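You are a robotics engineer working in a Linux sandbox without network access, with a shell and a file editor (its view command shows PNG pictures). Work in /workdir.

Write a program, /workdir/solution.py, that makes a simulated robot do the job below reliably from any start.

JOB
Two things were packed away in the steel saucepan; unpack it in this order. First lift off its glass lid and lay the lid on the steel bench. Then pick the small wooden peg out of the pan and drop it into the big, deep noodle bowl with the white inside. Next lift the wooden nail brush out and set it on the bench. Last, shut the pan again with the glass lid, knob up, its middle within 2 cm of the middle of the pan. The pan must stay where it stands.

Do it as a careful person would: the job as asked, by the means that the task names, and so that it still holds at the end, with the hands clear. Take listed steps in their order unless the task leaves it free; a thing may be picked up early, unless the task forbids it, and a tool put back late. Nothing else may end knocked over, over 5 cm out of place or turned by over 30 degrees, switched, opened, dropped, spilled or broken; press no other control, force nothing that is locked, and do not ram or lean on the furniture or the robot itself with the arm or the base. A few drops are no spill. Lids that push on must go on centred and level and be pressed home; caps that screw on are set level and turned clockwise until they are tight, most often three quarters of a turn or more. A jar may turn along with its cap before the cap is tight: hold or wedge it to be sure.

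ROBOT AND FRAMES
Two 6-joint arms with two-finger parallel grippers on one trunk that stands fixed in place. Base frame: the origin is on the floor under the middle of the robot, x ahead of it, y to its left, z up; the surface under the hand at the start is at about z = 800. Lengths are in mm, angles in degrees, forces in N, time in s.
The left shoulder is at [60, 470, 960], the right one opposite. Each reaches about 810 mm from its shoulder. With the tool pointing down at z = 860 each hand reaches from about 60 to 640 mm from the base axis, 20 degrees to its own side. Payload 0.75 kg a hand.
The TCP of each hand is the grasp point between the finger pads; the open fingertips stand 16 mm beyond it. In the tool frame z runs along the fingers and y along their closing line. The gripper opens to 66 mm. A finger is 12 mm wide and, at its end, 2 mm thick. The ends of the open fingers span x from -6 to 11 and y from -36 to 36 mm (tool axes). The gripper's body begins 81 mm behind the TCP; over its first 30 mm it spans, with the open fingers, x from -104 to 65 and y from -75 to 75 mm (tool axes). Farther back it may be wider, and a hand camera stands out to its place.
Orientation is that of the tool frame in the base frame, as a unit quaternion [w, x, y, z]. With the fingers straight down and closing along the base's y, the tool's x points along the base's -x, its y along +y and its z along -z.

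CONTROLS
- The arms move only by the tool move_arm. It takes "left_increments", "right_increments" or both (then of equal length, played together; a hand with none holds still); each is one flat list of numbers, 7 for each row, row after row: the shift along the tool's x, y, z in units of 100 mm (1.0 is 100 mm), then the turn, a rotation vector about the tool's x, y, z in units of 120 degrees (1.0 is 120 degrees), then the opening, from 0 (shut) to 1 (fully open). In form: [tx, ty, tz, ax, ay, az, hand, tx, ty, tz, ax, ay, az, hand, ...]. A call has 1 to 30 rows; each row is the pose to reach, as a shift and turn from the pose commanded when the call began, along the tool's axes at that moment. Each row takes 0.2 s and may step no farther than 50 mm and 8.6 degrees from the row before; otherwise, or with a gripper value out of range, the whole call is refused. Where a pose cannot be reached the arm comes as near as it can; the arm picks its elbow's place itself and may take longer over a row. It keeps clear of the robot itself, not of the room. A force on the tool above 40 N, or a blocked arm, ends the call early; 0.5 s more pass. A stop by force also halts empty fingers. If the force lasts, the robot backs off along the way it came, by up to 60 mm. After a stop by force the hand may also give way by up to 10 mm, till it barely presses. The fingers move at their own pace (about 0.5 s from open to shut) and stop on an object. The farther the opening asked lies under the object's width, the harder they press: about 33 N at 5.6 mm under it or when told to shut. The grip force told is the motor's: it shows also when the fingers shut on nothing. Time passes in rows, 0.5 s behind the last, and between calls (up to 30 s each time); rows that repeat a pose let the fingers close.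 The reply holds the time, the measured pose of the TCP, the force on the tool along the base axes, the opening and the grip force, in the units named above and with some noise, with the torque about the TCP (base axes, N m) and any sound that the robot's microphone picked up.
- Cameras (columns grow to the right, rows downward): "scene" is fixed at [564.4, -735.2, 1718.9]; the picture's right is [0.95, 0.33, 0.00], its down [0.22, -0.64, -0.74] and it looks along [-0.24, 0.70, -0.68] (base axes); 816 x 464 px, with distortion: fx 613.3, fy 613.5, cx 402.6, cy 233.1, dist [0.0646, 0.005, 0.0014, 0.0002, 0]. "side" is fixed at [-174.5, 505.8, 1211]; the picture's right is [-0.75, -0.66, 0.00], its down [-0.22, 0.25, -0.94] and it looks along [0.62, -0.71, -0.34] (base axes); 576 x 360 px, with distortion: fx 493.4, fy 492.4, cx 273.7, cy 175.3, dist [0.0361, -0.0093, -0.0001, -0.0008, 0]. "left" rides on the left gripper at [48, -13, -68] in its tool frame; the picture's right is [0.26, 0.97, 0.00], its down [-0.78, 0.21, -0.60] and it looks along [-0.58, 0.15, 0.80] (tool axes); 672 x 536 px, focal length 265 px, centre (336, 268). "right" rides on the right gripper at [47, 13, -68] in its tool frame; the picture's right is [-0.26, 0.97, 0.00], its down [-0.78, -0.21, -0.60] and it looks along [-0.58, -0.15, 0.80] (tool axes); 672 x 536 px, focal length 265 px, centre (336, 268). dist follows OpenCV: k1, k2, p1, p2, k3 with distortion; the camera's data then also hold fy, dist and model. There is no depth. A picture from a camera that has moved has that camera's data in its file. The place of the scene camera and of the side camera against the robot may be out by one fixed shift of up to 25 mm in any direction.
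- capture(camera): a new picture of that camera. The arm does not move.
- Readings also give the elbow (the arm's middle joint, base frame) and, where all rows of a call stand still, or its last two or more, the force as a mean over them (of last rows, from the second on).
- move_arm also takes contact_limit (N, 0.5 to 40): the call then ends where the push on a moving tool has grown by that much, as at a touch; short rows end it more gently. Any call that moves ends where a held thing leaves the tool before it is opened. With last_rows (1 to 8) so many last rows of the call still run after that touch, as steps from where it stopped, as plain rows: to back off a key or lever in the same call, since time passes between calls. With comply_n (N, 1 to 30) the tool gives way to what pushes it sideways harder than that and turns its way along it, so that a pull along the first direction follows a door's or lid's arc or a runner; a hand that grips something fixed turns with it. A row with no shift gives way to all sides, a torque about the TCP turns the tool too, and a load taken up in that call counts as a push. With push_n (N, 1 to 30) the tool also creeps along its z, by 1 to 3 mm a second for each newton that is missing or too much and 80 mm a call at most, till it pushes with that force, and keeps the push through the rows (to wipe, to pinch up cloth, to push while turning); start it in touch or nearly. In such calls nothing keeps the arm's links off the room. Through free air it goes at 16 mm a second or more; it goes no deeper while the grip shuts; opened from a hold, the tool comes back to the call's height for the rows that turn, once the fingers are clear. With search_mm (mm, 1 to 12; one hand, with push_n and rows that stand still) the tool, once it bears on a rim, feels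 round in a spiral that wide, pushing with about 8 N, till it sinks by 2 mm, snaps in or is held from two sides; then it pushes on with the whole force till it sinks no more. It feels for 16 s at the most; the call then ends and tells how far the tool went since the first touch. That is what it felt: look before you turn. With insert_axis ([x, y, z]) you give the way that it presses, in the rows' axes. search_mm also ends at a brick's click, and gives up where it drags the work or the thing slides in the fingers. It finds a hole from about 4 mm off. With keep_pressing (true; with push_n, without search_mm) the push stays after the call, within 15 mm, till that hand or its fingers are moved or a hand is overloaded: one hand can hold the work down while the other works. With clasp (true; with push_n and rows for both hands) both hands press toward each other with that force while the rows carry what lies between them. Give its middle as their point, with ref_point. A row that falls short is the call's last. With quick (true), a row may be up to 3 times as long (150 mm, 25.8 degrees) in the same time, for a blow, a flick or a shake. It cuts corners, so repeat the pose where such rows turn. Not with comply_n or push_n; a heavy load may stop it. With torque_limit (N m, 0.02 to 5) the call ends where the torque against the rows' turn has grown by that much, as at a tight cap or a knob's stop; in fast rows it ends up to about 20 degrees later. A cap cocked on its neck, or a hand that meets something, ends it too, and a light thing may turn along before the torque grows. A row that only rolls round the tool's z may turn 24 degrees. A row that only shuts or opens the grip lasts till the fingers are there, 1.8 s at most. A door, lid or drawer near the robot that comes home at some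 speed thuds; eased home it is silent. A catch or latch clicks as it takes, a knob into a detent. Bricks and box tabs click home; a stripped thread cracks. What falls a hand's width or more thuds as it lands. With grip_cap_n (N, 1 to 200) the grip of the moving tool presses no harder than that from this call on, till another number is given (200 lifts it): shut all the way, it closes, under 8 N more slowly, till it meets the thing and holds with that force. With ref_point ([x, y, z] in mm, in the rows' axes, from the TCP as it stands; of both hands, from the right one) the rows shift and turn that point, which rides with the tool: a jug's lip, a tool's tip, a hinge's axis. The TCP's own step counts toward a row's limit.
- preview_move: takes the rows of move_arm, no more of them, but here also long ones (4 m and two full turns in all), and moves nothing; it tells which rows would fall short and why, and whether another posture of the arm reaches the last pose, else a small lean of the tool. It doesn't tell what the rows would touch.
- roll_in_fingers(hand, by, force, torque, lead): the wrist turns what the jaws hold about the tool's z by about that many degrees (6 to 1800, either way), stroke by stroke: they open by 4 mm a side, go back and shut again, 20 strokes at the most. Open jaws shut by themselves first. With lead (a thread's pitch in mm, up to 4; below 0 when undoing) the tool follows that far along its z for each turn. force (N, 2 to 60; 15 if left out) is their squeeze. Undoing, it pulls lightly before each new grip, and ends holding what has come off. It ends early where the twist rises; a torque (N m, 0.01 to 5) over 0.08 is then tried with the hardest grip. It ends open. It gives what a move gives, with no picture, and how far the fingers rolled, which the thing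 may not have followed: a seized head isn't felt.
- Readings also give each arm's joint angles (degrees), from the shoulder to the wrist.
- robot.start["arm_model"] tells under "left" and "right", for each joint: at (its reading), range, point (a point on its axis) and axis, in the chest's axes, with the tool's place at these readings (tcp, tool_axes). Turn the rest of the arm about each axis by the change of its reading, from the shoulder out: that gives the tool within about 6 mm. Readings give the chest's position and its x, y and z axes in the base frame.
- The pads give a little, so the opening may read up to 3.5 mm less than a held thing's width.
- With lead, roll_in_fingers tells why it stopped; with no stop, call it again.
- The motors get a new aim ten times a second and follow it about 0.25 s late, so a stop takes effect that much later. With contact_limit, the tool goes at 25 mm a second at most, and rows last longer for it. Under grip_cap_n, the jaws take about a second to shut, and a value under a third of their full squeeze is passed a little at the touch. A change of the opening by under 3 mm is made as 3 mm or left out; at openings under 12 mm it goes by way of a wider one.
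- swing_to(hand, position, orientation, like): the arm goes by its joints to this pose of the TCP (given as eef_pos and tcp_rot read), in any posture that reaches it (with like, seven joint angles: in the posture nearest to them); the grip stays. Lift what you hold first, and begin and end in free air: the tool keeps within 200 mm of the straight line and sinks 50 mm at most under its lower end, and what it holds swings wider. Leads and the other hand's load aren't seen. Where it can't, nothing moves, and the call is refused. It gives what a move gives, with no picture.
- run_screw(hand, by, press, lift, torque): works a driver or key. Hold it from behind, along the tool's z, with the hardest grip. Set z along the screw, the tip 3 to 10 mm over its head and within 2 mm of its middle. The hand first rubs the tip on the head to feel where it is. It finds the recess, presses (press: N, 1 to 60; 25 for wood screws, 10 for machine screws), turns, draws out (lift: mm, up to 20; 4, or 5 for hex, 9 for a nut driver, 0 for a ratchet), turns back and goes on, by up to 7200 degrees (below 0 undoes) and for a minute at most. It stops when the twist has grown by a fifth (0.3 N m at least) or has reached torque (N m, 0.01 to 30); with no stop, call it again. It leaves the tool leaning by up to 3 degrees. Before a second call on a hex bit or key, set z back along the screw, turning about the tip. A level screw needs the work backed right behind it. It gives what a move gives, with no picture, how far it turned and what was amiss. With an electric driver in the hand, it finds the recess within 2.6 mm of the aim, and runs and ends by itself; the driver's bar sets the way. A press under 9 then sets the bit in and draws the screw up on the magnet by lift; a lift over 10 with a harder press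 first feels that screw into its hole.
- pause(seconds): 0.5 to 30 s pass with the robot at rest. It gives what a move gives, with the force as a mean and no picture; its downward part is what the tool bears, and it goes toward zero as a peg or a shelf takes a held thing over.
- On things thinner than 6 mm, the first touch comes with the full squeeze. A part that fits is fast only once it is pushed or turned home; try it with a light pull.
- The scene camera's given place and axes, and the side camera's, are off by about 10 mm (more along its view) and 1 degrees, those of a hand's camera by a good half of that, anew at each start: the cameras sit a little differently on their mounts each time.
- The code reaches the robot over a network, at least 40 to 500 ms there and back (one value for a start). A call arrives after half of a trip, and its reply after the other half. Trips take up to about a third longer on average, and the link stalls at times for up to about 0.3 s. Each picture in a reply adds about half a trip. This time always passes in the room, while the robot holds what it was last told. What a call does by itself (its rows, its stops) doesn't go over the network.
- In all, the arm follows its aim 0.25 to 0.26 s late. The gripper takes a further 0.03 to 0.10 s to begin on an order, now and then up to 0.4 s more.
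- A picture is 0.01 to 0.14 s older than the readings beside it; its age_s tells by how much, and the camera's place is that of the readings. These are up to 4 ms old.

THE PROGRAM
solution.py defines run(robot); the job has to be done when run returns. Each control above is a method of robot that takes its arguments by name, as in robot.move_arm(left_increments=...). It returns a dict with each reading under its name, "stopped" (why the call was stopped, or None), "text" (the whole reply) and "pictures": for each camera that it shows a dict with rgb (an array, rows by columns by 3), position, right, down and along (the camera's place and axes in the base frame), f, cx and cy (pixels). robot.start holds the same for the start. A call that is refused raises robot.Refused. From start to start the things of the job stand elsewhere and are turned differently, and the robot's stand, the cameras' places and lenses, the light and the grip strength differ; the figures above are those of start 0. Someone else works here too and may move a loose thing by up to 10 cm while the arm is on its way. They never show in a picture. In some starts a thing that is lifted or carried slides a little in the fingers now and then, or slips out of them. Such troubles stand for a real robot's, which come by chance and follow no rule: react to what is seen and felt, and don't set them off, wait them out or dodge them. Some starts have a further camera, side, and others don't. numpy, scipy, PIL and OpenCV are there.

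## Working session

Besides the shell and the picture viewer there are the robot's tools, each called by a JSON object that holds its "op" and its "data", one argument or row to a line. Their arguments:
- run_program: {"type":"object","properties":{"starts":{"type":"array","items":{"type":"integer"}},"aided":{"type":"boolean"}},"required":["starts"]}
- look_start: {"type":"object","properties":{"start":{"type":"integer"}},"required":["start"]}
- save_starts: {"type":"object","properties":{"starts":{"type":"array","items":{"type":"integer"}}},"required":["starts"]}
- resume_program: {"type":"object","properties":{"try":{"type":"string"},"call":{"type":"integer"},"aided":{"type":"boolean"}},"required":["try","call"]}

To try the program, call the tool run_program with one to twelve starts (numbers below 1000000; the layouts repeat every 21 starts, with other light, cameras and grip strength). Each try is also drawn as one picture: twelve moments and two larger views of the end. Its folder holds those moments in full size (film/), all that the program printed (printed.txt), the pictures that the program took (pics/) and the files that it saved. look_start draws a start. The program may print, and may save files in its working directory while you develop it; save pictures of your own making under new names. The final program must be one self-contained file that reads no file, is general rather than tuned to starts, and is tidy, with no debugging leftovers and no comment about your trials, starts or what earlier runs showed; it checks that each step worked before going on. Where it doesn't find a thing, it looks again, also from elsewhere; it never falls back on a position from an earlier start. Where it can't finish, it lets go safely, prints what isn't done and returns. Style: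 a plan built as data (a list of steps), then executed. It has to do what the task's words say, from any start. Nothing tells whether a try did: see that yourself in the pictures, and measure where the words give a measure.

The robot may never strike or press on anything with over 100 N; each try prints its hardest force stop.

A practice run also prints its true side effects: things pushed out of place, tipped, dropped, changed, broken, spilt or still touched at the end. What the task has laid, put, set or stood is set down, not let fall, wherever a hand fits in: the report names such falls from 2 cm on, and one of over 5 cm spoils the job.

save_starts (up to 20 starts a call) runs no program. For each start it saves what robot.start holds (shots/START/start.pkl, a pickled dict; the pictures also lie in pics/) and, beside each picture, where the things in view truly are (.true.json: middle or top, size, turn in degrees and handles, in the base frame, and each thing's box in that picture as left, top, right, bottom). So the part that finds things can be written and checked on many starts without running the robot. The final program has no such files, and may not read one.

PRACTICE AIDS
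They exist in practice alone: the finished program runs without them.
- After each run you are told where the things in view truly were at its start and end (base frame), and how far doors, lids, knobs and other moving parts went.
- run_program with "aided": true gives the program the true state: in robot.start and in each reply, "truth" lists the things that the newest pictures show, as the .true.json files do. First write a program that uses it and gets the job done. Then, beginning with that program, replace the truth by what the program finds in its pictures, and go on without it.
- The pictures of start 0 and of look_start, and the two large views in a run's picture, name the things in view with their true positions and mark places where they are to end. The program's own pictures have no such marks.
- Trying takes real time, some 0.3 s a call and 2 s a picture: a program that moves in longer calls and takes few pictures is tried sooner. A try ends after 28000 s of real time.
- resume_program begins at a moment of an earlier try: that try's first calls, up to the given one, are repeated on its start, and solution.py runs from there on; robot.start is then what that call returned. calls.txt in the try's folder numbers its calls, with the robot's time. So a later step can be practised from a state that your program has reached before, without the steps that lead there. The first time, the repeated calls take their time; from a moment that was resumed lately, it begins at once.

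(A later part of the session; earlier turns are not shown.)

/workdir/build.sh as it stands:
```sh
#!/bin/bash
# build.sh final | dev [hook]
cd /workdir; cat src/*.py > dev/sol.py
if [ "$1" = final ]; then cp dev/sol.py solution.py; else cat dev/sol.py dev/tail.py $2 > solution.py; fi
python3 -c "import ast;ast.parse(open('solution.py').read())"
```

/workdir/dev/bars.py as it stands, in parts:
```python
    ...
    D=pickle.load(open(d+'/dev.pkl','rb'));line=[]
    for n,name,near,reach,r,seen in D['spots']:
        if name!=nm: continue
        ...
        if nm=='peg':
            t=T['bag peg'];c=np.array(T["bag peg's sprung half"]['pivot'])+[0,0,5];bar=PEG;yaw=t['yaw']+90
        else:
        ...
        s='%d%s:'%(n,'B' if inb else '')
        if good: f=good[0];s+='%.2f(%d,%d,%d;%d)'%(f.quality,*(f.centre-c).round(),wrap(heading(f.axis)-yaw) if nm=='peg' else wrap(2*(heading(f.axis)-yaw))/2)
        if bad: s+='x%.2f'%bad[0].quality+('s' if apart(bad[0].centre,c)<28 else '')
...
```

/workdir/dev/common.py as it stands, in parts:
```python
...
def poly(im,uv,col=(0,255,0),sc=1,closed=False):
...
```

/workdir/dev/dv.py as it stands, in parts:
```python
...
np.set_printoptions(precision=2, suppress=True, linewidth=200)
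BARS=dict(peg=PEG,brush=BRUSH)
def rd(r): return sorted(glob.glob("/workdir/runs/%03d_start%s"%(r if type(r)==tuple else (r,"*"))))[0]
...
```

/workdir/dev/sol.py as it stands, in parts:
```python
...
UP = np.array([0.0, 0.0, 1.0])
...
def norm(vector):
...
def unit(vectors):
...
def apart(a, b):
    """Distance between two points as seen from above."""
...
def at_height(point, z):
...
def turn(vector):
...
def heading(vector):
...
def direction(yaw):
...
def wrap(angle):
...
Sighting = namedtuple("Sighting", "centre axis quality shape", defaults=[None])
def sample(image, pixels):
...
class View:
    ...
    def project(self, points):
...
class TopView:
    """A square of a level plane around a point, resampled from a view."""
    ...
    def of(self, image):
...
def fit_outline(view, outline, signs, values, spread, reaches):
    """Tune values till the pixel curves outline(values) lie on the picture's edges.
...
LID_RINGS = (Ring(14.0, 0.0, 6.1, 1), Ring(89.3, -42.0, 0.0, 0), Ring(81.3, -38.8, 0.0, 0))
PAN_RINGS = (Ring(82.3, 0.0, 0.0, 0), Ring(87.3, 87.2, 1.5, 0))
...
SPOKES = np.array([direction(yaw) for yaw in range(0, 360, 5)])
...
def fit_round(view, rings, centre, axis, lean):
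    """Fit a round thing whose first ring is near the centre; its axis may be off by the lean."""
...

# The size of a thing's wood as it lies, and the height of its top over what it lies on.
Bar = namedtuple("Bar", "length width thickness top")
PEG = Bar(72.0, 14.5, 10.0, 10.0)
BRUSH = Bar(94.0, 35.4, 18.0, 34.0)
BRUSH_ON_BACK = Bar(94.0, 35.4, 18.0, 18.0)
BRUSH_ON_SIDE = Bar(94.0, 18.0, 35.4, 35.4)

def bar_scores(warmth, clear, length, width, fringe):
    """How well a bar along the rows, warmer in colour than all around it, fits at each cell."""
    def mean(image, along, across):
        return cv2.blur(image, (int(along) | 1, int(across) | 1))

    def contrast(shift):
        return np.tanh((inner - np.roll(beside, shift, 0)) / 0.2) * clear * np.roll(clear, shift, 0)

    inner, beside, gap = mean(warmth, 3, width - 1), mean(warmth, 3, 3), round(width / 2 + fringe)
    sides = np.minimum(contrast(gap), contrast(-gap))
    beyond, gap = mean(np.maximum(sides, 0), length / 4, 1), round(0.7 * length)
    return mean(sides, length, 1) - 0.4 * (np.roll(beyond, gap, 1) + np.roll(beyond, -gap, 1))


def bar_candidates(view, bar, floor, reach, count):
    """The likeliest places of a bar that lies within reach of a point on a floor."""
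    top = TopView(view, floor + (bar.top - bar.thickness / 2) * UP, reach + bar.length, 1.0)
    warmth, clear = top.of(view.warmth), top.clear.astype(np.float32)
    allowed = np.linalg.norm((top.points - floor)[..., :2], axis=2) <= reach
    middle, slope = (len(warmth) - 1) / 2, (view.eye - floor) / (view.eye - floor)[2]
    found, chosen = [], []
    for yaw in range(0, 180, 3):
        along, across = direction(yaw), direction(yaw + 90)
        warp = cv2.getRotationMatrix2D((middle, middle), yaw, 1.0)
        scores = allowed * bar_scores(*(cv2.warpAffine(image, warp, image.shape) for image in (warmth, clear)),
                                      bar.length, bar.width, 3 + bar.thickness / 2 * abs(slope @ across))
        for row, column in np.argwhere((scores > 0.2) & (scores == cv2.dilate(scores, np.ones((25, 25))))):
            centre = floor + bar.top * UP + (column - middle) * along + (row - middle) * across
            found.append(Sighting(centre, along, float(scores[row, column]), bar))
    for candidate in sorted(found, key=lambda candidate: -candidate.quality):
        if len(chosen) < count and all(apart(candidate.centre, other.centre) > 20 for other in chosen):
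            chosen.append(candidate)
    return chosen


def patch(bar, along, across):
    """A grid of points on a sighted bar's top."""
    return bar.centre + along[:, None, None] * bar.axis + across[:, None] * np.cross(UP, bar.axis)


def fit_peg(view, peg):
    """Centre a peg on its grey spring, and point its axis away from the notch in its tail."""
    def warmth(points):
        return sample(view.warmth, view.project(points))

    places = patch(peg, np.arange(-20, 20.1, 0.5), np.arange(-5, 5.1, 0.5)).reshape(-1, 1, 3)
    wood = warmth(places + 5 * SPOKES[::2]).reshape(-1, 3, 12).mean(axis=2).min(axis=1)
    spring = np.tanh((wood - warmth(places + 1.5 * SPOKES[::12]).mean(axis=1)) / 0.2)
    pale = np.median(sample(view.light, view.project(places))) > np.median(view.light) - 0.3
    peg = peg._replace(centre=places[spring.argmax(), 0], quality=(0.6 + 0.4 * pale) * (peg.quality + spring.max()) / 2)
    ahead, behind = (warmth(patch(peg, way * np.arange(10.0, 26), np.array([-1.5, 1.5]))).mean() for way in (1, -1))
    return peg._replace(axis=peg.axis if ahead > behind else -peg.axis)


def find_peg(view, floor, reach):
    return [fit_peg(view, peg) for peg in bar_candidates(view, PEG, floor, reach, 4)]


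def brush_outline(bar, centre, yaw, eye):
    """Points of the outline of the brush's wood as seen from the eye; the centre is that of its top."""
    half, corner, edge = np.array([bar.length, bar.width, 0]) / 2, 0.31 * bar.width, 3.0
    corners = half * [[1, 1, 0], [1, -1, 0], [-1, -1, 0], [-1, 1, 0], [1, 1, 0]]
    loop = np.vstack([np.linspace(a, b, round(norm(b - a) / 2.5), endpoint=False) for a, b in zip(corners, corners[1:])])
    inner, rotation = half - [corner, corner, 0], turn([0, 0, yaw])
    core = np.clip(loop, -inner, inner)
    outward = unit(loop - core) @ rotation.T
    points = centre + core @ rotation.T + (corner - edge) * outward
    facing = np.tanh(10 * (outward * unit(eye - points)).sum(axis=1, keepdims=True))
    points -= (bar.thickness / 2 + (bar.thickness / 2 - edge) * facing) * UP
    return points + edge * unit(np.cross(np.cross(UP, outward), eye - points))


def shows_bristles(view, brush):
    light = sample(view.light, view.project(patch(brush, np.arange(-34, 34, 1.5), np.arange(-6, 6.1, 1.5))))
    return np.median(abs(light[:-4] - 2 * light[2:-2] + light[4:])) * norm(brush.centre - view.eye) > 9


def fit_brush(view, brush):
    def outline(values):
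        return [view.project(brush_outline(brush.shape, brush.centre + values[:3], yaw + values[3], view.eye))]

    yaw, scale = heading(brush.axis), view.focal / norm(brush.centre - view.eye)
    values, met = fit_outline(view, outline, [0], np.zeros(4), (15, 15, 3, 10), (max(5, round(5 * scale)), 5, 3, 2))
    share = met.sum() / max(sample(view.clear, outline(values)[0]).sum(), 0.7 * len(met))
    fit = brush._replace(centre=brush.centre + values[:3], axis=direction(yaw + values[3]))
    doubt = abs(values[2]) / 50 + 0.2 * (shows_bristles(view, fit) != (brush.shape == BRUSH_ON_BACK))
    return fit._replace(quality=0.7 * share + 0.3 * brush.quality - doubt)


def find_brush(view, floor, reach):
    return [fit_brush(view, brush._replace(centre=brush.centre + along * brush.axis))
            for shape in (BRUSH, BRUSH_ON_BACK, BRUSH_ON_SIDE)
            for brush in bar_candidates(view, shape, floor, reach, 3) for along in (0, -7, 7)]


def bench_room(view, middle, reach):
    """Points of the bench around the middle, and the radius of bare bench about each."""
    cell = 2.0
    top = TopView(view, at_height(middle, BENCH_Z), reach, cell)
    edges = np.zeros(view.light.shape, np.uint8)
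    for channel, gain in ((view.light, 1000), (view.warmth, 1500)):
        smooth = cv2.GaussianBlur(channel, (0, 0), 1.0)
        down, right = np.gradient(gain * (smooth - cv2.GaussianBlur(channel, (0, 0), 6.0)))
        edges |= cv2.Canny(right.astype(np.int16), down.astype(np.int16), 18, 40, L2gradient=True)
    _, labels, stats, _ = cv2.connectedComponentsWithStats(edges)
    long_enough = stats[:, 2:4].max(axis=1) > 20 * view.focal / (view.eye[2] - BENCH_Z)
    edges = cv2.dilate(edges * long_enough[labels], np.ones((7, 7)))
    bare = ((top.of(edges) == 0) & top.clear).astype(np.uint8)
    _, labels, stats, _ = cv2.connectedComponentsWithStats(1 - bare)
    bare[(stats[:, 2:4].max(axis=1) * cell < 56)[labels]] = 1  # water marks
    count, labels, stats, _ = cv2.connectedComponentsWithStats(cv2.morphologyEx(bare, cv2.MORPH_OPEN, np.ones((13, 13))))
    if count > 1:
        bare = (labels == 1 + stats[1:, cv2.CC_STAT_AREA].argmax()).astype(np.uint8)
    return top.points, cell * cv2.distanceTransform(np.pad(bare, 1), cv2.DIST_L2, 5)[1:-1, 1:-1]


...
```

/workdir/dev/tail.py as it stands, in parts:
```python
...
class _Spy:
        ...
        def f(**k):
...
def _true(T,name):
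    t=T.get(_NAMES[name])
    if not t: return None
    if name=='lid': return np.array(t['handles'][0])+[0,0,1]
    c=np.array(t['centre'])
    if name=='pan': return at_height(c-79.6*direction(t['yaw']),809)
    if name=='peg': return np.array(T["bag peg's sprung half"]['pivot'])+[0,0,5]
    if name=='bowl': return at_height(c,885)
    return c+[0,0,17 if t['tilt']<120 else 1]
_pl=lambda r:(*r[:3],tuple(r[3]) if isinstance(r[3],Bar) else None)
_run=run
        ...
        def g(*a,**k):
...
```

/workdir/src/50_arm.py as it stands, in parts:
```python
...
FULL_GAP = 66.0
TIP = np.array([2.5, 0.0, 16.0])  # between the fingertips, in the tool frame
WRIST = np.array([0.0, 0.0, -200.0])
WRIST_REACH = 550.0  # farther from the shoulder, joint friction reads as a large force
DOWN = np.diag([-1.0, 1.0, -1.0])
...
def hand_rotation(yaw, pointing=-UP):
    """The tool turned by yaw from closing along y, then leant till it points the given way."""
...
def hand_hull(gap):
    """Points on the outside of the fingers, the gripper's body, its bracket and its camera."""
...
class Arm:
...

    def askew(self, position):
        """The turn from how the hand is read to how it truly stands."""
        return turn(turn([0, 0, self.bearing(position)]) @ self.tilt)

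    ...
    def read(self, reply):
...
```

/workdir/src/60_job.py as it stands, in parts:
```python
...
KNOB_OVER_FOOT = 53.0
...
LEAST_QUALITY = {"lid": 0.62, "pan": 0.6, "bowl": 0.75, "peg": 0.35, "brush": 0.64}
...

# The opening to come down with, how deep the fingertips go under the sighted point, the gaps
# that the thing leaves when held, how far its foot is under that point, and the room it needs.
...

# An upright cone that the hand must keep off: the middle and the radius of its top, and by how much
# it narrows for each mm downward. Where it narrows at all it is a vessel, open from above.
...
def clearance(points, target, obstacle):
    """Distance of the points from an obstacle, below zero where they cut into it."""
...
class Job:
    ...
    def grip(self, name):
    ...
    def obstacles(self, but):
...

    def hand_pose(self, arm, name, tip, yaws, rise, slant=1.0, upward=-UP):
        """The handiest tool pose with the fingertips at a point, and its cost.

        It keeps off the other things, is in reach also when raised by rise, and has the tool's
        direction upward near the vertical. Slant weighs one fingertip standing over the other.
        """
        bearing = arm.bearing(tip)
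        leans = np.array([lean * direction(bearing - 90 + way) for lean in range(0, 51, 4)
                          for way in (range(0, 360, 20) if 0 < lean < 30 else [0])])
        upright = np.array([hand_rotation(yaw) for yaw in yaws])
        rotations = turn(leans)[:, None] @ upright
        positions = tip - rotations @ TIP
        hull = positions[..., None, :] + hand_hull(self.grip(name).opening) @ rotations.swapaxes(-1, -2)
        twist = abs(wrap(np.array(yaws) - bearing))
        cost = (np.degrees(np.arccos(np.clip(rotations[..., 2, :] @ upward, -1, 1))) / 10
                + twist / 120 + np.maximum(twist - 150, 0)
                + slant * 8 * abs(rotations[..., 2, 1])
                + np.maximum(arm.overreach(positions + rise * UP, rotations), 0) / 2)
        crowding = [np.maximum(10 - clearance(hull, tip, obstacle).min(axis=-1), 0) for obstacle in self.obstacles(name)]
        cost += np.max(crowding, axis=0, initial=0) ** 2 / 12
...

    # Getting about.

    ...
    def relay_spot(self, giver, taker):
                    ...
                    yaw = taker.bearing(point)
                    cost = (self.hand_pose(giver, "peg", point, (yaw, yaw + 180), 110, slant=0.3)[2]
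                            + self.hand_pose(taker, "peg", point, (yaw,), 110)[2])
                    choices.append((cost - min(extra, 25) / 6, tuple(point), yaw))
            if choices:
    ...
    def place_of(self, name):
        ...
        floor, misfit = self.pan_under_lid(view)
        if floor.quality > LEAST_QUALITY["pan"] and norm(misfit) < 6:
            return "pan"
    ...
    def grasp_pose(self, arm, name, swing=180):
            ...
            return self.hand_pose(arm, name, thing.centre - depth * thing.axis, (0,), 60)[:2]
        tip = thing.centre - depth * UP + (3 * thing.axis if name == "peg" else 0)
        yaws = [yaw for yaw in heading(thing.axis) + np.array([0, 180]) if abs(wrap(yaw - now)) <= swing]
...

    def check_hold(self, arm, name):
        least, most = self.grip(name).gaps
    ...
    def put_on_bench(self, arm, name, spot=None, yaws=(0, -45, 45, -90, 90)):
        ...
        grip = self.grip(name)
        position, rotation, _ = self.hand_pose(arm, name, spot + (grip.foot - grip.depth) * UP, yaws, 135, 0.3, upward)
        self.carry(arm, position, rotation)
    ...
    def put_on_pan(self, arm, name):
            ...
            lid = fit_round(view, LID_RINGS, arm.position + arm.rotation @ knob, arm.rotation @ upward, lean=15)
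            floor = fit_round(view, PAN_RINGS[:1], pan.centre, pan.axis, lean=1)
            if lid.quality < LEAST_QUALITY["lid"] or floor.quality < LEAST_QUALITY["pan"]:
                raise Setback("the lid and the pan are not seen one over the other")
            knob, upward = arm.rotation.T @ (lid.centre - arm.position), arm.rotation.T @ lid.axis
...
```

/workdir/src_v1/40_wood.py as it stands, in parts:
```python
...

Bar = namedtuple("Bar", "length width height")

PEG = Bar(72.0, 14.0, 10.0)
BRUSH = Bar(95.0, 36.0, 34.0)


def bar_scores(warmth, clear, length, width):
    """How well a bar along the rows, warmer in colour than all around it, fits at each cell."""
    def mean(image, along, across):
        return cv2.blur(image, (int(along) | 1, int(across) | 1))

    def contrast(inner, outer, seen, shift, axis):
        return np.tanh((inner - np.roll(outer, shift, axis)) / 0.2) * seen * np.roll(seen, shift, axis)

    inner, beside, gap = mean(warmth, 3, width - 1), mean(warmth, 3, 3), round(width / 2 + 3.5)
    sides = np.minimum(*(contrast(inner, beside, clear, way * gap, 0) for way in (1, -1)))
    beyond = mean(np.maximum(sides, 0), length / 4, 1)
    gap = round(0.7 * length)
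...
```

```bash
cd /workdir && python3 - <<'E'
def sub(path,a,b):
    s=open(path).read();assert s.count(a)>=1,(path,a);open(path,'w').write(s.replace(a,b))
def between(path,a,b,new):
    s=open(path).read();i=s.index(a);j=s.index(b,i);open(path,'w').write(s[:i]+new+s[j:])
open('dev/ed.py','w').write('''def sub(path,a,b):
    s=open(path).read();assert s.count(a)>=1,(path,a);open(path,'w').write(s.replace(a,b))
def between(path,a,b,new):
    s=open(path).read();i=s.index(a);j=s.index(b,i);open(path,'w').write(s[:i]+new+s[j:])
G,P,R,W,A,J=['/workdir/src/'+n+'.py' for n in('10_geometry','20_pictures','30_round','40_wood','50_arm','60_job')]
''')
p='src/50_arm.py'
sub(p,'''    def askew(self''','''    def strain(self, positions, rotations):
        """How far tool poses overstretch the arm, and bend its wrist too little or too much."""
        wrist = positions + rotations @ WRIST - self.shoulder
        span = np.linalg.norm(wrist, axis=-1)
        forearm = np.arcsin(wrist[..., 2] / span) - np.arccos(np.minimum(span / ARM_LENGTH, 1))
        tool = np.arctan2(rotations[..., 2, 2], (rotations[..., :2, 2] * unit(wrist[..., :2])).sum(axis=-1))
        return np.maximum(span - WRIST_REACH, 0) + np.maximum(abs(np.degrees(forearm - tool) - 70) - 50, 0)

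    def askew(self''')
sub(p,'''WRIST_REACH = 550.0''','''ARM_LENGTH = 606.0  # from shoulder to wrist
WRIST_REACH = 550.0''')
p='src/60_job.py'
between(p,'    def hand_pose','    # Getting about','''    def hand_pose(self, arm, name, tips, yaws, rise, slant=30, upward=-UP):
        """The handiest tool pose with the fingertips at one of some points, best the first, and its cost.

        It keeps off the other things, is in reach also when raised by rise, has one fingertip over
        the other by little more than the angle slant, and the tool's direction upward near the vertical.
        """
        tips = np.reshape(tips, (-1, 1, 1, 3))
        bearing = arm.bearing(tips[0, 0, 0])
        leans = np.array([lean * direction(bearing - 90 + way) for lean in range(0, 51, 4)
                          for way in (range(0, 360, 20) if 0 < lean < 30 else [0])])
        rotations = turn(leans)[:, None] @ np.array([hand_rotation(yaw) for yaw in yaws])
        positions = tips - rotations @ TIP
        hull = positions[..., None, :] + hand_hull(self.grip(name).opening) @ rotations.swapaxes(-1, -2)
        room = np.min([clearance(hull, tips[0, 0, 0], obstacle).min(axis=-1) for obstacle in self.obstacles(name)], axis=0)
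        twist, slants = abs(wrap(np.array(yaws) - bearing)), np.degrees(np.arcsin(abs(rotations[..., 2, 1])))
        cost = (np.degrees(np.arccos(np.clip(rotations[..., 2, :] @ upward, -1, 1))) / 10
                + twist / 120 + np.maximum(twist - 150, 0)
                + 1.5 * slants / slant + np.maximum(slants - slant, 0) / 2
                + np.linalg.norm(tips - tips[0], axis=-1) / 8
                + np.maximum(arm.strain(positions, rotations), arm.strain(positions + rise * UP, rotations)) / 2
                + np.maximum(9 - room, 0) ** 2 / 12)
        best = np.unravel_index(cost.argmin(), cost.shape)
        return positions[best], rotations[best[1:]], cost[best]

''')
between(p,'# The opening to come','# An upright cone','''# The opening to come down with, how deep the fingertips go under the sighted point, the slant
# that they may have, the gaps that the thing leaves when held, how far its foot is under the
# sighted point, and the room it needs.
Grip = namedtuple("Grip", "opening depth slant gaps foot room")
GRIPS = {LID_RINGS: Grip(FULL_GAP, 12.5, 5, (30, 44), KNOB_OVER_FOOT, 105.0),
         PEG: Grip(32.0, 8.0, 12, (5, 21), PEG.top, 48.0),
         BRUSH: Grip(52.0, 20.0, 24, (24, 42), BRUSH.top, 68.0),
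         BRUSH_ON_BACK: Grip(48.0, 16.0, 16, (24, 42), BRUSH_ON_BACK.top, 68.0),
         BRUSH_ON_SIDE: Grip(50.0, 22.0, 22, (12, 42), BRUSH_ON_SIDE.top, 68.0)}

''')
between(p,'        tip = thing.centre - depth * UP + (3','    def check_hold','''        tips = [thing.centre - depth * UP + along * thing.axis + across * np.cross(UP, thing.axis)
                for along in ((3, 12, 21) if name == "peg" else (0, -10, 10, -20, 20)) for across in (0, -3, 3)]
        yaws = [yaw for yaw in heading(thing.axis) + np.array([0, 180]) if abs(wrap(yaw - now)) <= swing]
        return self.hand_pose(arm, name, tips, yaws, 110)[:2]

''')
sub(p,'110, slant=0.3)[2]','110)[2]')
sub(p,'(yaw,), 110)[2])','(yaw,), 110, GRIPS[PEG].slant)[2])')
sub(p,'yaws, 135, 0.3, upward)','yaws, 135, upward=upward)')
sub(p,'tips, yaws, 110)[:2]','tips, yaws, 110, self.grip(name).slant)[:2]')
sub(p,'''            floor = fit_round(view, PAN_RINGS[:1], pan.centre, pan.axis, lean=1)
            if lid.quality < LEAST_QUALITY["lid"] or floor.quality < LEAST_QUALITY["pan"]:
''','''            floor = fit_round(view, PAN_RINGS, pan.centre, pan.axis, lean=1)
            if min(lid.quality, floor.quality) < 0.4:
''')
sub(p,'if floor.quality > LEAST_QUALITY["pan"] and norm(misfit) < 6','if floor.quality > 0.5 and norm(misfit) < 6')
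E
./build.sh dev dev/h_roll.py
```

```text
(no output)
```

{"op": "resume_program", "data": {
  "try": "011_start9",
  "call": 180,
  "aided": true
}}

```text
start 9: the program ran to its end; ended at 597 s after 163 calls; force stops 0; side effects: nail brush tipped; picture: runs/013_start9/film.png
truly, at the start (base frame, mm): saucepan lid middle [323.0, 150.0, 920.0], turned 0.0 degrees; steel bench top [420.0, -50.0, 800.0], turned -90.0 degrees; bag peg middle [300.0, 154.0, 813.0], turned -90.0 degrees; noodle bowl middle [350.0, -212.0, 842.0], turned 92.0 degrees; nail brush middle [351.0, 150.0, 828.0], turned -90.0 degrees; saucepan middle [409.0, 150.0, 858.0], turned 0.0 degrees; bag peg's sprung half middle [305.0, 146.0, 813.0], turned to -0.0 degrees (shut 0.0, open 15.0); mug middle [550.0, 275.0, 847.0], turned -70.0 degrees; tumbler middle [550.0, 150.0, 846.0], turned -90.0 degrees; teapot lid middle [570.0, -58.0, 903.0], turned 80.0 degrees; handleless tea cup middle [535.0, 65.0, 839.0], turned -90.0 degrees; teapot middle [570.0, -60.0, 847.0], turned 80.0 degrees; toaster cancel button middle [650.0, 220.0, 838.0], slid to -0.0 (shut 0.0, open 2.0); mug middle [610.0, 390.0, 847.0], turned -120.0 degrees; toaster browning dial middle [647.0, 160.0, 838.0], turned to 100.0 degrees (shut 0.0, open 250.0); toaster lever middle [756.0, 190.0, 926.0], slid to -0.0 (shut 0.0, open 76.0)
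truly, at the end (base frame, mm): saucepan lid middle [364.0, 424.0, 829.0], turned 1.0 degrees; steel bench top [420.0, -50.0, 800.0], turned -90.0 degrees; bag peg middle [355.0, -212.0, 819.0], turned 131.0 degrees; noodle bowl middle [350.0, -212.0, 842.0], turned 92.0 degrees; nail brush middle [437.0, 622.0, 818.0], turned 52.0 degrees; saucepan middle [409.0, 150.0, 858.0], turned 0.0 degrees; slice of bread middle [379.0, -580.0, 813.0]; bread plate middle [380.0, -580.0, 808.0], turned -90.0 degrees; bag peg's sprung half middle [346.0, -209.0, 818.0], turned to -0.0 degrees (shut 0.0, open 15.0); mug middle [550.0, 275.0, 847.0], turned -70.0 degrees
truly, parts that move: bag peg's sprung half turns from 0 (shut) to 15 (open) degrees: -0 at the start, -0 to -0 on the way, -0 at the end; toaster cancel button slides from 0 (shut) to 2 (open) mm: -0 at the start, -0 to -0 on the way, -0 at the end; toaster browning dial turns from 0 (shut) to 250 (open) degrees: 100 at the start, 100 to 100 on the way, 100 at the end; toaster lever slides from 0 (shut) to 76 (open) mm: -0 at the start, -0 to -0 on the way, -0 at the end; kettle switch turns from 0 (shut) to 14 (open) degrees: 0 at the start, 0 to 0 on the way, 0 at the end; soap dispenser pump slides from 0 (shut) to 13 (open) mm: -0 at the start, -0 to -0 on the way, -0 at the end; kettle lid turns from 0 (shut) to 82 (open) degrees: -0 at the start, -0 to -0 on the way, -0 at the end
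61. 630. 841.] [481.0, 628.0, 818.0] 90 78.0
Stopped T {'name': 'nail brush', 'centre': [481.0, 628.0, 818.0], 'size': [95.0, 36.0, 34.0], 'yaw': 78.0, 'tilt': 90, 'foot_top_z': [800.0, 836.0]}
Stopped 1 [502. 618. 836.] [480.0, 628.0, 818.0] 87 78.0
Stopped 2 [492. 621. 841.] [474.0, 630.0, 817.0] 77 76.0
Stopped 3 [484. 625. 843.] [467.0, 632.0, 817.0] 77 75.0
Stopped 4 [473. 627. 843.] [457.0, 635.0, 817.0] 77 72.0
Stopped 5 [464. 629. 842.] [447.0, 637.0, 817.0] 77 74.0
Stopped 6 [454. 630. 843.] [437.0, 639.0, 817.0] 77 72.0
Stopped T {'name': 'nail brush', 'centre': [436.0, 639.0, 817.0], 'size': [95.0, 36.0, 34.0], 'yaw': 72.0, 'tilt': 77, 'foot_top_z': [796.0, 839.0]}
Stopped 1 [456. 628. 837.] [436.0, 639.0, 817.0] 77 72.0
Stopped 2 [448. 631. 842.] [432.0, 641.0, 817.0] 77 69.0
Stopped 3 [439. 636. 843.] [424.0, 646.0, 817.0] 77 68.0
Stopped 4 [429. 638. 842.] [414.0, 650.0, 817.0] 77 63.0
Stopped 5 [419. 641. 841.] [403.0, 653.0, 817.0] 77 66.0
Stopped 6 [410. 645. 842.] [395.0, 657.0, 817.0] 77 68.0
Stopped T {'name': 'nail brush', 'centre': [395.0, 657.0, 817.0], 'size': [95.0, 36.0, 34.0], 'yaw': 68.0, 'tilt': 77, 'foot_top_z': [796.0, 839.0]}
Stopped 1 [415. 644. 837.] [395.0, 657.0, 817.0] 77 68.0
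Stopped 2 [407. 650. 843.] [391.0, 659.0, 817.0] 77 66.0
Stopped 3 [397. 653. 844.] [382.0, 663.0, 817.0] 77 64.0
Stopped 4 [389. 656. 842.] [373.0, 667.0, 817.0] 77 64.0
Stopped 5 [378. 662. 842.] [363.0, 672.0, 817.0] 77 63.0
Stopped 6 [368. 664. 842.] [354.0, 677.0, 817.0] 77 60.0
Stopped T {'name': 'nail brush', 'centre': [353.0, 677.0, 817.0], 'size': [95.0, 36.0, 34.0], 'yaw': 60.0, 'tilt': 77, 'foot_top_z': [796.0, 839.0]}
Stopped 1 [335. 685. 842.] [357.0, 675.0, 818.0] 90 60.0
Stopped 2 [341. 680. 842.] [361.0, 672.0, 818.0] 90 60.0
Stopped 3 [351. 674. 842.] [371.0, 666.0, 818.0] 90 60.0
Stopped 4 [360. 670. 842.] [379.0, 661.0, 818.0] 90 57.0
Stopped 5 [368. 666. 841.] [387.0, 657.0, 818.0] 90 56.0
Stopped 6 [377. 660. 843.] [396.0, 651.0, 818.0] 90 56.0
Stopped T {'name': 'nail brush', 'centre': [396.0, 651.0, 818.0], 'size': [95.0, 36.0, 34.0], 'yaw': 56.0, 'tilt': 90, 'foot_top_z': [800.0, 836.0]}
Stopped 1 [377. 661. 842.] [396.0, 651.0, 818.0] 90 56.0
Stopped 2 [386. 655. 842.] [405.0, 645.0, 818.0] 90 53.0
Stopped 3 [394. 649. 842.] [413.0, 638.0, 818.0] 90 52.0
Stopped 4 [403. 644. 843.] [421.0, 633.0, 818.0] 90 52.0
Stopped 5 [410. 639. 842.] [428.0, 628.0, 818.0] 90 52.0
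Stopped 6 [419. 632. 843.] [437.0, 622.0, 818.0] 90 52.0
```

```bash
cd /workdir && python3 - <<'E'
import sys;sys.path.insert(0,'dev')
from ed import *
between(W,"# The size of a thing's wood",'def bar_scores','''Bar = namedtuple("Bar", "length width height")

PEG = Bar(72.0, 14.5, 10.0)
BRUSH_WOOD = Bar(94.0, 35.4, 18.0)
BRUSH_HEIGHT = 34.0

# The ways the brush can lie, each as its roll about its length.
UPRIGHT, ON_SIDE, ON_BACK = 0, 85, 180

# Points on the brush's rounded wood and on its bristles, from its middle, with its back up.
WOOD = np.array([[36 * np.sign(spoke[0]), 6.7 * np.sign(spoke[1]), 8 + 6 * face]
                 + (8 + 3 * np.cos(edge)) * spoke + 3 * face * np.sin(edge) * UP
                 for spoke in SPOKES[1::3] for edge in np.radians([0, 30, 60, 90]) for face in (1, -1)])
BRISTLES = np.array(list(product((-39, 39), (-12, 12), (-16, -2))))


''')
between(W,'def bar_candidates','def patch','''def bar_candidates(view, bar, near, reach, count):
    """The likeliest places of a bar whose middle is within reach of a point, at about its height."""
    top = TopView(view, near, reach + bar.length, 1.0)
    warmth, clear = top.of(view.warmth), top.clear.astype(np.float32)
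    allowed = np.linalg.norm(top.points - near, axis=2) <= reach
    middle, slope = (len(warmth) - 1) / 2, (view.eye - near) / (view.eye - near)[2]
    found, chosen = [], []
    for yaw in range(0, 180, 3):
        along, across = direction(yaw), direction(yaw + 90)
        warp = cv2.getRotationMatrix2D((middle, middle), yaw, 1.0)
        scores = allowed * bar_scores(*(cv2.warpAffine(image, warp, image.shape) for image in (warmth, clear)),
                                      bar.length, bar.width, 3 + bar.height / 2 * abs(slope @ across))
        for row, column in np.argwhere((scores > 0.15) & (scores == cv2.dilate(scores, np.ones((25, 25))))):
            centre = near + (column - middle) * along + (row - middle) * across
            found.append(Sighting(centre, along, float(scores[row, column]), bar))
    for candidate in sorted(found, key=lambda candidate: -candidate.quality):
        if len(chosen) < count and all(apart(candidate.centre, other.centre) > 20 for other in chosen):
            chosen.append(candidate)
    return chosen


''')
between(W,'def patch','def fit_peg','')
sub(W,'''    places = patch(peg, np''','''    def patch(along, across):
        return peg.centre + along[:, None, None] * peg.axis + across[:, None] * np.cross(UP, peg.axis)

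    places = patch(np''')
sub(W,'patch(peg, way','patch(way')
between(W,'def find_peg','def bench_room','''def find_peg(view, floor, reach):
    """Fits of the peg's top, where it lies within reach of a point on a floor."""
    half = PEG.height / 2 * UP
    return [fit_peg(view, peg._replace(centre=peg.centre + half)) for peg in bar_candidates(view, PEG, floor + half, reach, 4)]


def brush_rotation(yaw, roll):
    return turn([0, 0, yaw]) @ turn([roll, 0, 0])


def bristle_mismatch(view, middle, rotation):
    """The share of lines along the brush that look bristly where they should not, or the reverse."""
    toward = view.eye - middle
    across, offsets = unit(np.cross(rotation[:, 0], toward)), np.arange(-26.0, 27, 2)
    lines = middle + np.arange(-30, 30, 1.5)[:, None, None] * rotation[:, 0] + offsets[:, None] * across
    light = sample(view.light, view.project(lines))
    roughness = np.median(abs(light[:-4] - 2 * light[2:-2] + light[4:]), axis=0) * norm(toward)
    wood, bristles = ((offsets > min(part)) & (offsets < max(part))
                      for part in (WOOD @ rotation.T @ across, BRISTLES @ rotation.T @ across))
    return np.mean(abs(np.clip((roughness - 5) / 8, 0, 1) - (bristles & ~(wood & (toward @ rotation[:, 2] > 0)))))


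def wood_contour(view, middle, rotation):
    """Points round the brush's wood where it borders on the background, in the brush's own frame."""
    wood, bristles = (view.project(middle + part @ rotation.T).astype(np.float32) for part in (WOOD, BRISTLES))
    hull = cv2.convexHull(wood, returnPoints=False).ravel()
    loop = WOOD[np.r_[hull, hull[0]]]
    run = np.r_[0, np.cumsum(np.linalg.norm(np.diff(loop, axis=0), axis=1))]
    loop = np.transpose([np.interp(np.arange(0, run[-1], 2.5), run, values) for values in loop.T])
    if (view.eye - middle) @ rotation[:, 2] > 0:
        return loop
    return loop[[cv2.pointPolygonTest(cv2.convexHull(bristles), tuple(pixel), False) < 0
                 for pixel in view.project(middle + loop @ rotation.T)]]


def fit_brush(view, wood, yaw, roll):
    """Fit the brush to a likely place of its wood."""
    def outline(values):
        return [view.project(middle + values[:3] + contour @ brush_rotation(yaw + values[3], roll).T)]

    middle = wood.centre - brush_rotation(yaw, roll) @ WOOD.mean(axis=0)
    contour = wood_contour(view, middle, brush_rotation(yaw, roll))
    reaches = (max(5, round(5 * view.focal / norm(middle - view.eye))), 5, 3, 2)
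    values, met = max((fit_outline(view, outline, [0], [*(along * wood.axis), 0], (15, 15, 3, 10), reaches)
                       for along in (0, -7, 7)), key=lambda fit: fit[1].sum())
    share = met.sum() / max(sample(view.clear, outline(values)[0]).sum(), 0.7 * len(met))
    mismatch = bristle_mismatch(view, middle + values[:3], brush_rotation(yaw + values[3], roll))
    quality = 0.8 * share + 0.2 * wood.quality - 0.5 * mismatch - abs(values[2]) / 80
    return Sighting(middle + values[:3] + BRUSH_HEIGHT / 2 * UP, direction(yaw + values[3]), quality, roll)


def find_brush(view, floor, reach):
    """Fits of the brush's top, where it lies within reach of a point on a floor."""
    fits = []
    for roll in (UPRIGHT, ON_SIDE, ON_BACK):
        wood = WOOD @ brush_rotation(0, roll).T
        near = floor + (BRUSH_HEIGHT / 2 + wood[:, 2].mean()) * UP
        fits += [fit_brush(view, candidate, heading(candidate.axis) + about, roll)
                 for candidate in bar_candidates(view, Bar(*np.ptp(wood, axis=0)), near, reach, 3)
                 for about in ((0, 180) if roll == ON_SIDE else (0,))]
    return fits


''')
sub(W,'BRUSH_WOOD = Bar(94.0, 35.4, 18.0)\n','')
between(J,'         PEG: Grip','# An upright cone','''         PEG: Grip(32.0, 8.0, 12, (5, 21), PEG.height, 48.0),
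         UPRIGHT: Grip(52.0, 20.0, 24, (24, 46), BRUSH_HEIGHT, 68.0),
         ON_SIDE: Grip(50.0, 23.0, 22, (24, 46), BRUSH_HEIGHT, 68.0),
         ON_BACK: Grip(48.0, 31.0, 18, (24, 46), BRUSH_HEIGHT, 68.0)}

''')
sub('dev/dv.py','BARS=dict(peg=PEG,brush=BRUSH)','BARS=dict(peg=PEG,brush=Bar(95,36,34))')
between('dev/dv.py',"    else:\n        b=","def lab","""    elif name=='brush' and len(s)>3 and type(s[3])==int:
        R=brush_rotation(heading(a),s[3])
        for P,k in((WOOD,col),(BRISTLES,(0,255,255))): poly(im,cv2.convexHull(v.project(c-17*UP+P@R.T).astype(np.float32))[:,0],k,closed=True)
    else:
        b=BARS[name];n=np.cross(UP,a)
        poly(im,v.project(np.array([c+i*b.length/2*a+j*b.width/2*n for i,j in((1,1),(1,-1),(-1,-1),(-1,1))])),col,closed=True)
""")
sub('dev/tail.py',"tuple(r[3]) if isinstance(r[3],Bar) else None","r[3] if type(r[3])==int else None")
sub('dev/tail.py',"BRUSH_ON_","ON_");sub('dev/tail.py',"17 if t['tilt']<120 else 1","17")
between('dev/bars.py',"            t=T['bag peg']","        s='%d","""            t=T['bag peg'];c=np.array(T["bag peg's sprung half"]['pivot'])+[0,0,5];bar=PEG;yaw=t['yaw']+90;top=10
        else:
            t=T['nail brush'];bar=UPRIGHT if t['tilt']<60 else ON_BACK if t['tilt']>120 else ON_SIDE;c=np.array(t['centre'])+[0,0,17];yaw=t['yaw'];top=34
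            if near is None: near=c
        inb=apart(c,T.get('noodle bowl',{'centre':[0,0]})['centre'])<60
        F=sorted((find_peg if nm=='peg' else find_brush)(v,at_height(near,815 if inb else c[2]-top),reach),key=lambda f:-f.quality)
        ok=lambda f:apart(f.centre,c)<28 and f.shape==bar and (bar!=ON_SIDE or abs(wrap(heading(f.axis)-heading([g for g in F if g.shape==bar][0].axis)))<90)
        good=[f for f in F if ok(f)];bad=[f for f in F if not ok(f)]
""")
sub('dev/bars.py',"in D['spots']:","in (D['spots'] if len(sys.argv)<4 else [(n,nm,None,100,0,0) for n in range(len(D['views']))]):")
sub('dev/bars.py',"if nm=='peg' else wrap(2*","if nm=='peg' or bar==ON_SIDE else wrap(2*")
E
cat src/*.py > dev/sol.py; (python3 dev/bars.py '013*' brush all; python3 dev/bars.py '011*' brush) > /tmp/o1 & time python3 dev/bars.py '010*' brush; wait; cat /tmp/o1
```

```text
start10
start11 8:0.74(-11,4,-4;0)x0.23 13:0.94(-14,2,1;0)x0.55s 15:0.93(-10,2,0;0)x0.52 16:0.84(-4,6,-1;1)x0.50 17:0.90(3,-19,0;0)x0.53
start12 9:0.67(3,8,-2;-4)x0.37s
start13 8:0.85(-1,-2,0;0)x0.40s 12:0.95(2,-4,-1;1)x0.54s 14:0.92(0,-4,0;1)x0.63s 15:0.82(-1,-3,-2;1)x0.43s 16:0.97(4,4,0;0)x0.63s
start14 9:0.90(0,2,0;-2)x0.39s 17:0.87(3,4,-1;-2)x0.50s 19:0.88(2,1,-1;-2)x0.60s 20:0.85(1,1,0;-2)x0.41s 21:0.90(-2,1,1;-2)x0.55s
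_start4 16:0.80(9,6,-2;-6)x0.47s 17:0.75(9,5,1;-5)x0.39 22:0.96(19,11,1;-4)x0.63s 24:0.81(14,-2,7;-6)x0.58 25:0.80(4,5,-4;-5)x0.44 26:0.85(4,5,-3;-5)x0.45 27:0.92(-14,15,-1;-4)x0.53s
_start5 8:0.90(4,7,0;-1)x0.41s 13:0.97(6,12,0;-1)x0.67s 15:0.94(8,5,0;-1)x0.62s 16:0.89(3,0,-1;-2)x0.38s 17:0.86(10,18,2;0)x0.57s 19:0.89(7,11,0;-1)x0.38s 20:0.82(4,10,2;-2)x0.40s 21:0.87(11,13,-3;0)x0.49 24:0.93(7,12,-1;-1)x0.43 25:0.84(3,11,2;-1)x0.38s 26:0.94(10,14,-1;-1)x0.48 28:0.84(6,11,-1;-1)x0.31s 29:0.80(4,7,0;-1)x0.38s 30:0.77(2,7,-2;-1)x0.38s 31:0.85(8,10,1;0)x0.40 32:0.84(5,12,-2;-1)x0.48 33:0.87(7,11,0;-1)x0.40s 34:0.83(4,7,0;-1)x0.33s 35:0.79(2,8,-1;-1)x0.38s 36:0.86(8,10,1;0)x0.41 37:0.86(5,12,-1;-1)x0.49 38:0.85(10,13,-2;-1)x0.44 40:0.86(6,12,-2;-1)x0.35 41:0.78(4,7,-1;-2)x0.37s 42:0.82(11,12,-1;-1)x0.47 44:0.79(4,13,-4;-1)x0.35s 45:0.82(12,11,-1;-1)x0.45
_start6 9:0.85(-6,-11,1;0)x0.36 17:0.95(-3,-13,-1;0)x0.61s 19:0.84(-4,-11,1;0)x0.46s 20:0.85(-4,-9,0;0)x0.47s 21:0.93(8,-3,1;0)x0.56
_start7 8:0.68(-7,2,-3;2)x0.37 13:0.79(-11,0,-2;1)x0.50s 15:0.86(-6,1,-4;2)x0.58s 16:0.83(-3,5,1;1)x0.41s 17:0.92(-7,-1,-2;1)x0.58s 18:0.89(-3,2,-1;1)x0.36s 19:0.91(5,-12,-1;1)x0.51s
_start9 9:0.84(-8,-2,0;4)x0.31s 16:0.89(-4,-6,0;4)x0.49s 18:0.93(-5,-5,0;4)x0.54s 19:0.84(-4,-3,0;5)x0.48s 20:0.79(-5,-10,0;3)x0.66s 22:0.88(-5,-6,-1;4)x0.41 23:0.86(-4,-4,1;5)x0.39s 24:0.80(7,-3,-1;2)x0.55s
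_start9 0:0.83(-3,-3,0;4)x0.65s 1:0.68(0,0,2;5)x0.48s 2:0.71(0,0,2;4)x0.52s 3:0.93(2,-2,-1;3)x0.60s 4:0.78(-1,1,1;5)x0.61s 5:0.84(2,-2,0;4)x0.64s 6:0.80(0,1,1;5)x0.38s 7:0.85(1,-2,0;4)x0.57s 8:0.82(-2,-3,-4;3)x0.59s 9:0.93(-1,-1,1;4)x0.54s 10:0.52(9,-6,1;-176)x0.48s 11:0.92(-1,-2,1;4)x0.54s 12:0.52(8,-7,1;-176)x0.49s 13:0.86(1,-1,2;3)x0.56s 14:0.81(0,2,-1;4)x0.47 15:0.93(1,-2,-1;3)x0.61s 16:0.74(0,2,1;4)x0.49
start10 15:0.79(3,-5,-3;-4)x0.45s 18:0.72(2,-5,-5;-4)x0.29 26:0.87(3,-4,0;-3)x0.51s 28:0.97(2,-8,0;-4)x0.55s 29:0.94(0,-10,0;-5)x0.51 30:0.91(-4,9,2;-3)x0.42s
start11 15:0.81(-2,3,2;0)x0.38s 17:0.67(-2,2,3;0)x0.44s 22:0.93(-1,2,1;0)x0.54s 24:0.96(-1,2,1;0)x0.37s 25:0.85(-1,4,1;1)x0.45s 26:0.91(7,-7,0;0)x0.36s
start12 15:0.81(3,3,0;0)x0.42 18:0.73(1,3,0;0)x0.37s 26:0.94(3,4,0;0)x0.52s 28:0.94(2,1,-3;0)x0.62s 29:0.87(2,1,-3;0)x0.51s 30:0.87(0,0,1;0)x0.47
_start4 15:0.79(4,-1,0;-5)x0.40s 17:0.71(3,-2,-1;-6)x0.46s 22:0.91(4,3,1;-5)x0.58s 24:0.96(3,-2,-1;-6)x0.54s 25:0.91(2,-3,0;-7)x0.50s 26:0.88(-6,3,3;-5)x0.51s
_start5 15:0.85(3,2,1;-1)x0.44s 17:0.74(2,1,0;-1)x0.40s 22:0.96(4,3,0;0)x0.50s 24:0.95(4,0,-2;-1)x0.54 25:0.86(2,-1,0;-2)x0.52s 26:0.94(-1,0,0;-2)x0.61s
_start9 15:0.80(-5,-1,1;4)x0.37 18:0.70(-4,0,1;4)x0.42s 26:0.91(-5,-3,0;4)x0.59s 28:0.94(-5,-3,-1;4)x0.49s 29:0.78(-4,-1,0;4)x0.52s 30:x0.45s 32:0.67(4,-3,2;5)x0.51s 33:0.60(3,-2,1;5)x0.52s 34:0.68(-3,-3,-3;4)x0.60s 36:x0.34 37:0.70(-3,-2,-3;4)x0.66s 39:x0.28 40:0.75(-3,-2,-4;4)x0.69s 42:0.17(-11,-22,-1;-38)x0.30 43:0.79(-3,-2,-3;4)x0.65s 45:x0.31 46:0.64(-6,-17,1;-174)x0.60s 48:x0.37 49:0.69(-3,-2,-3;4)x0.64s 51:x0.27 52:0.70(-3,-2,-2;4)x0.63s
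real	1m16.849s
user	2m27.885s
sys	0m1.678s
```

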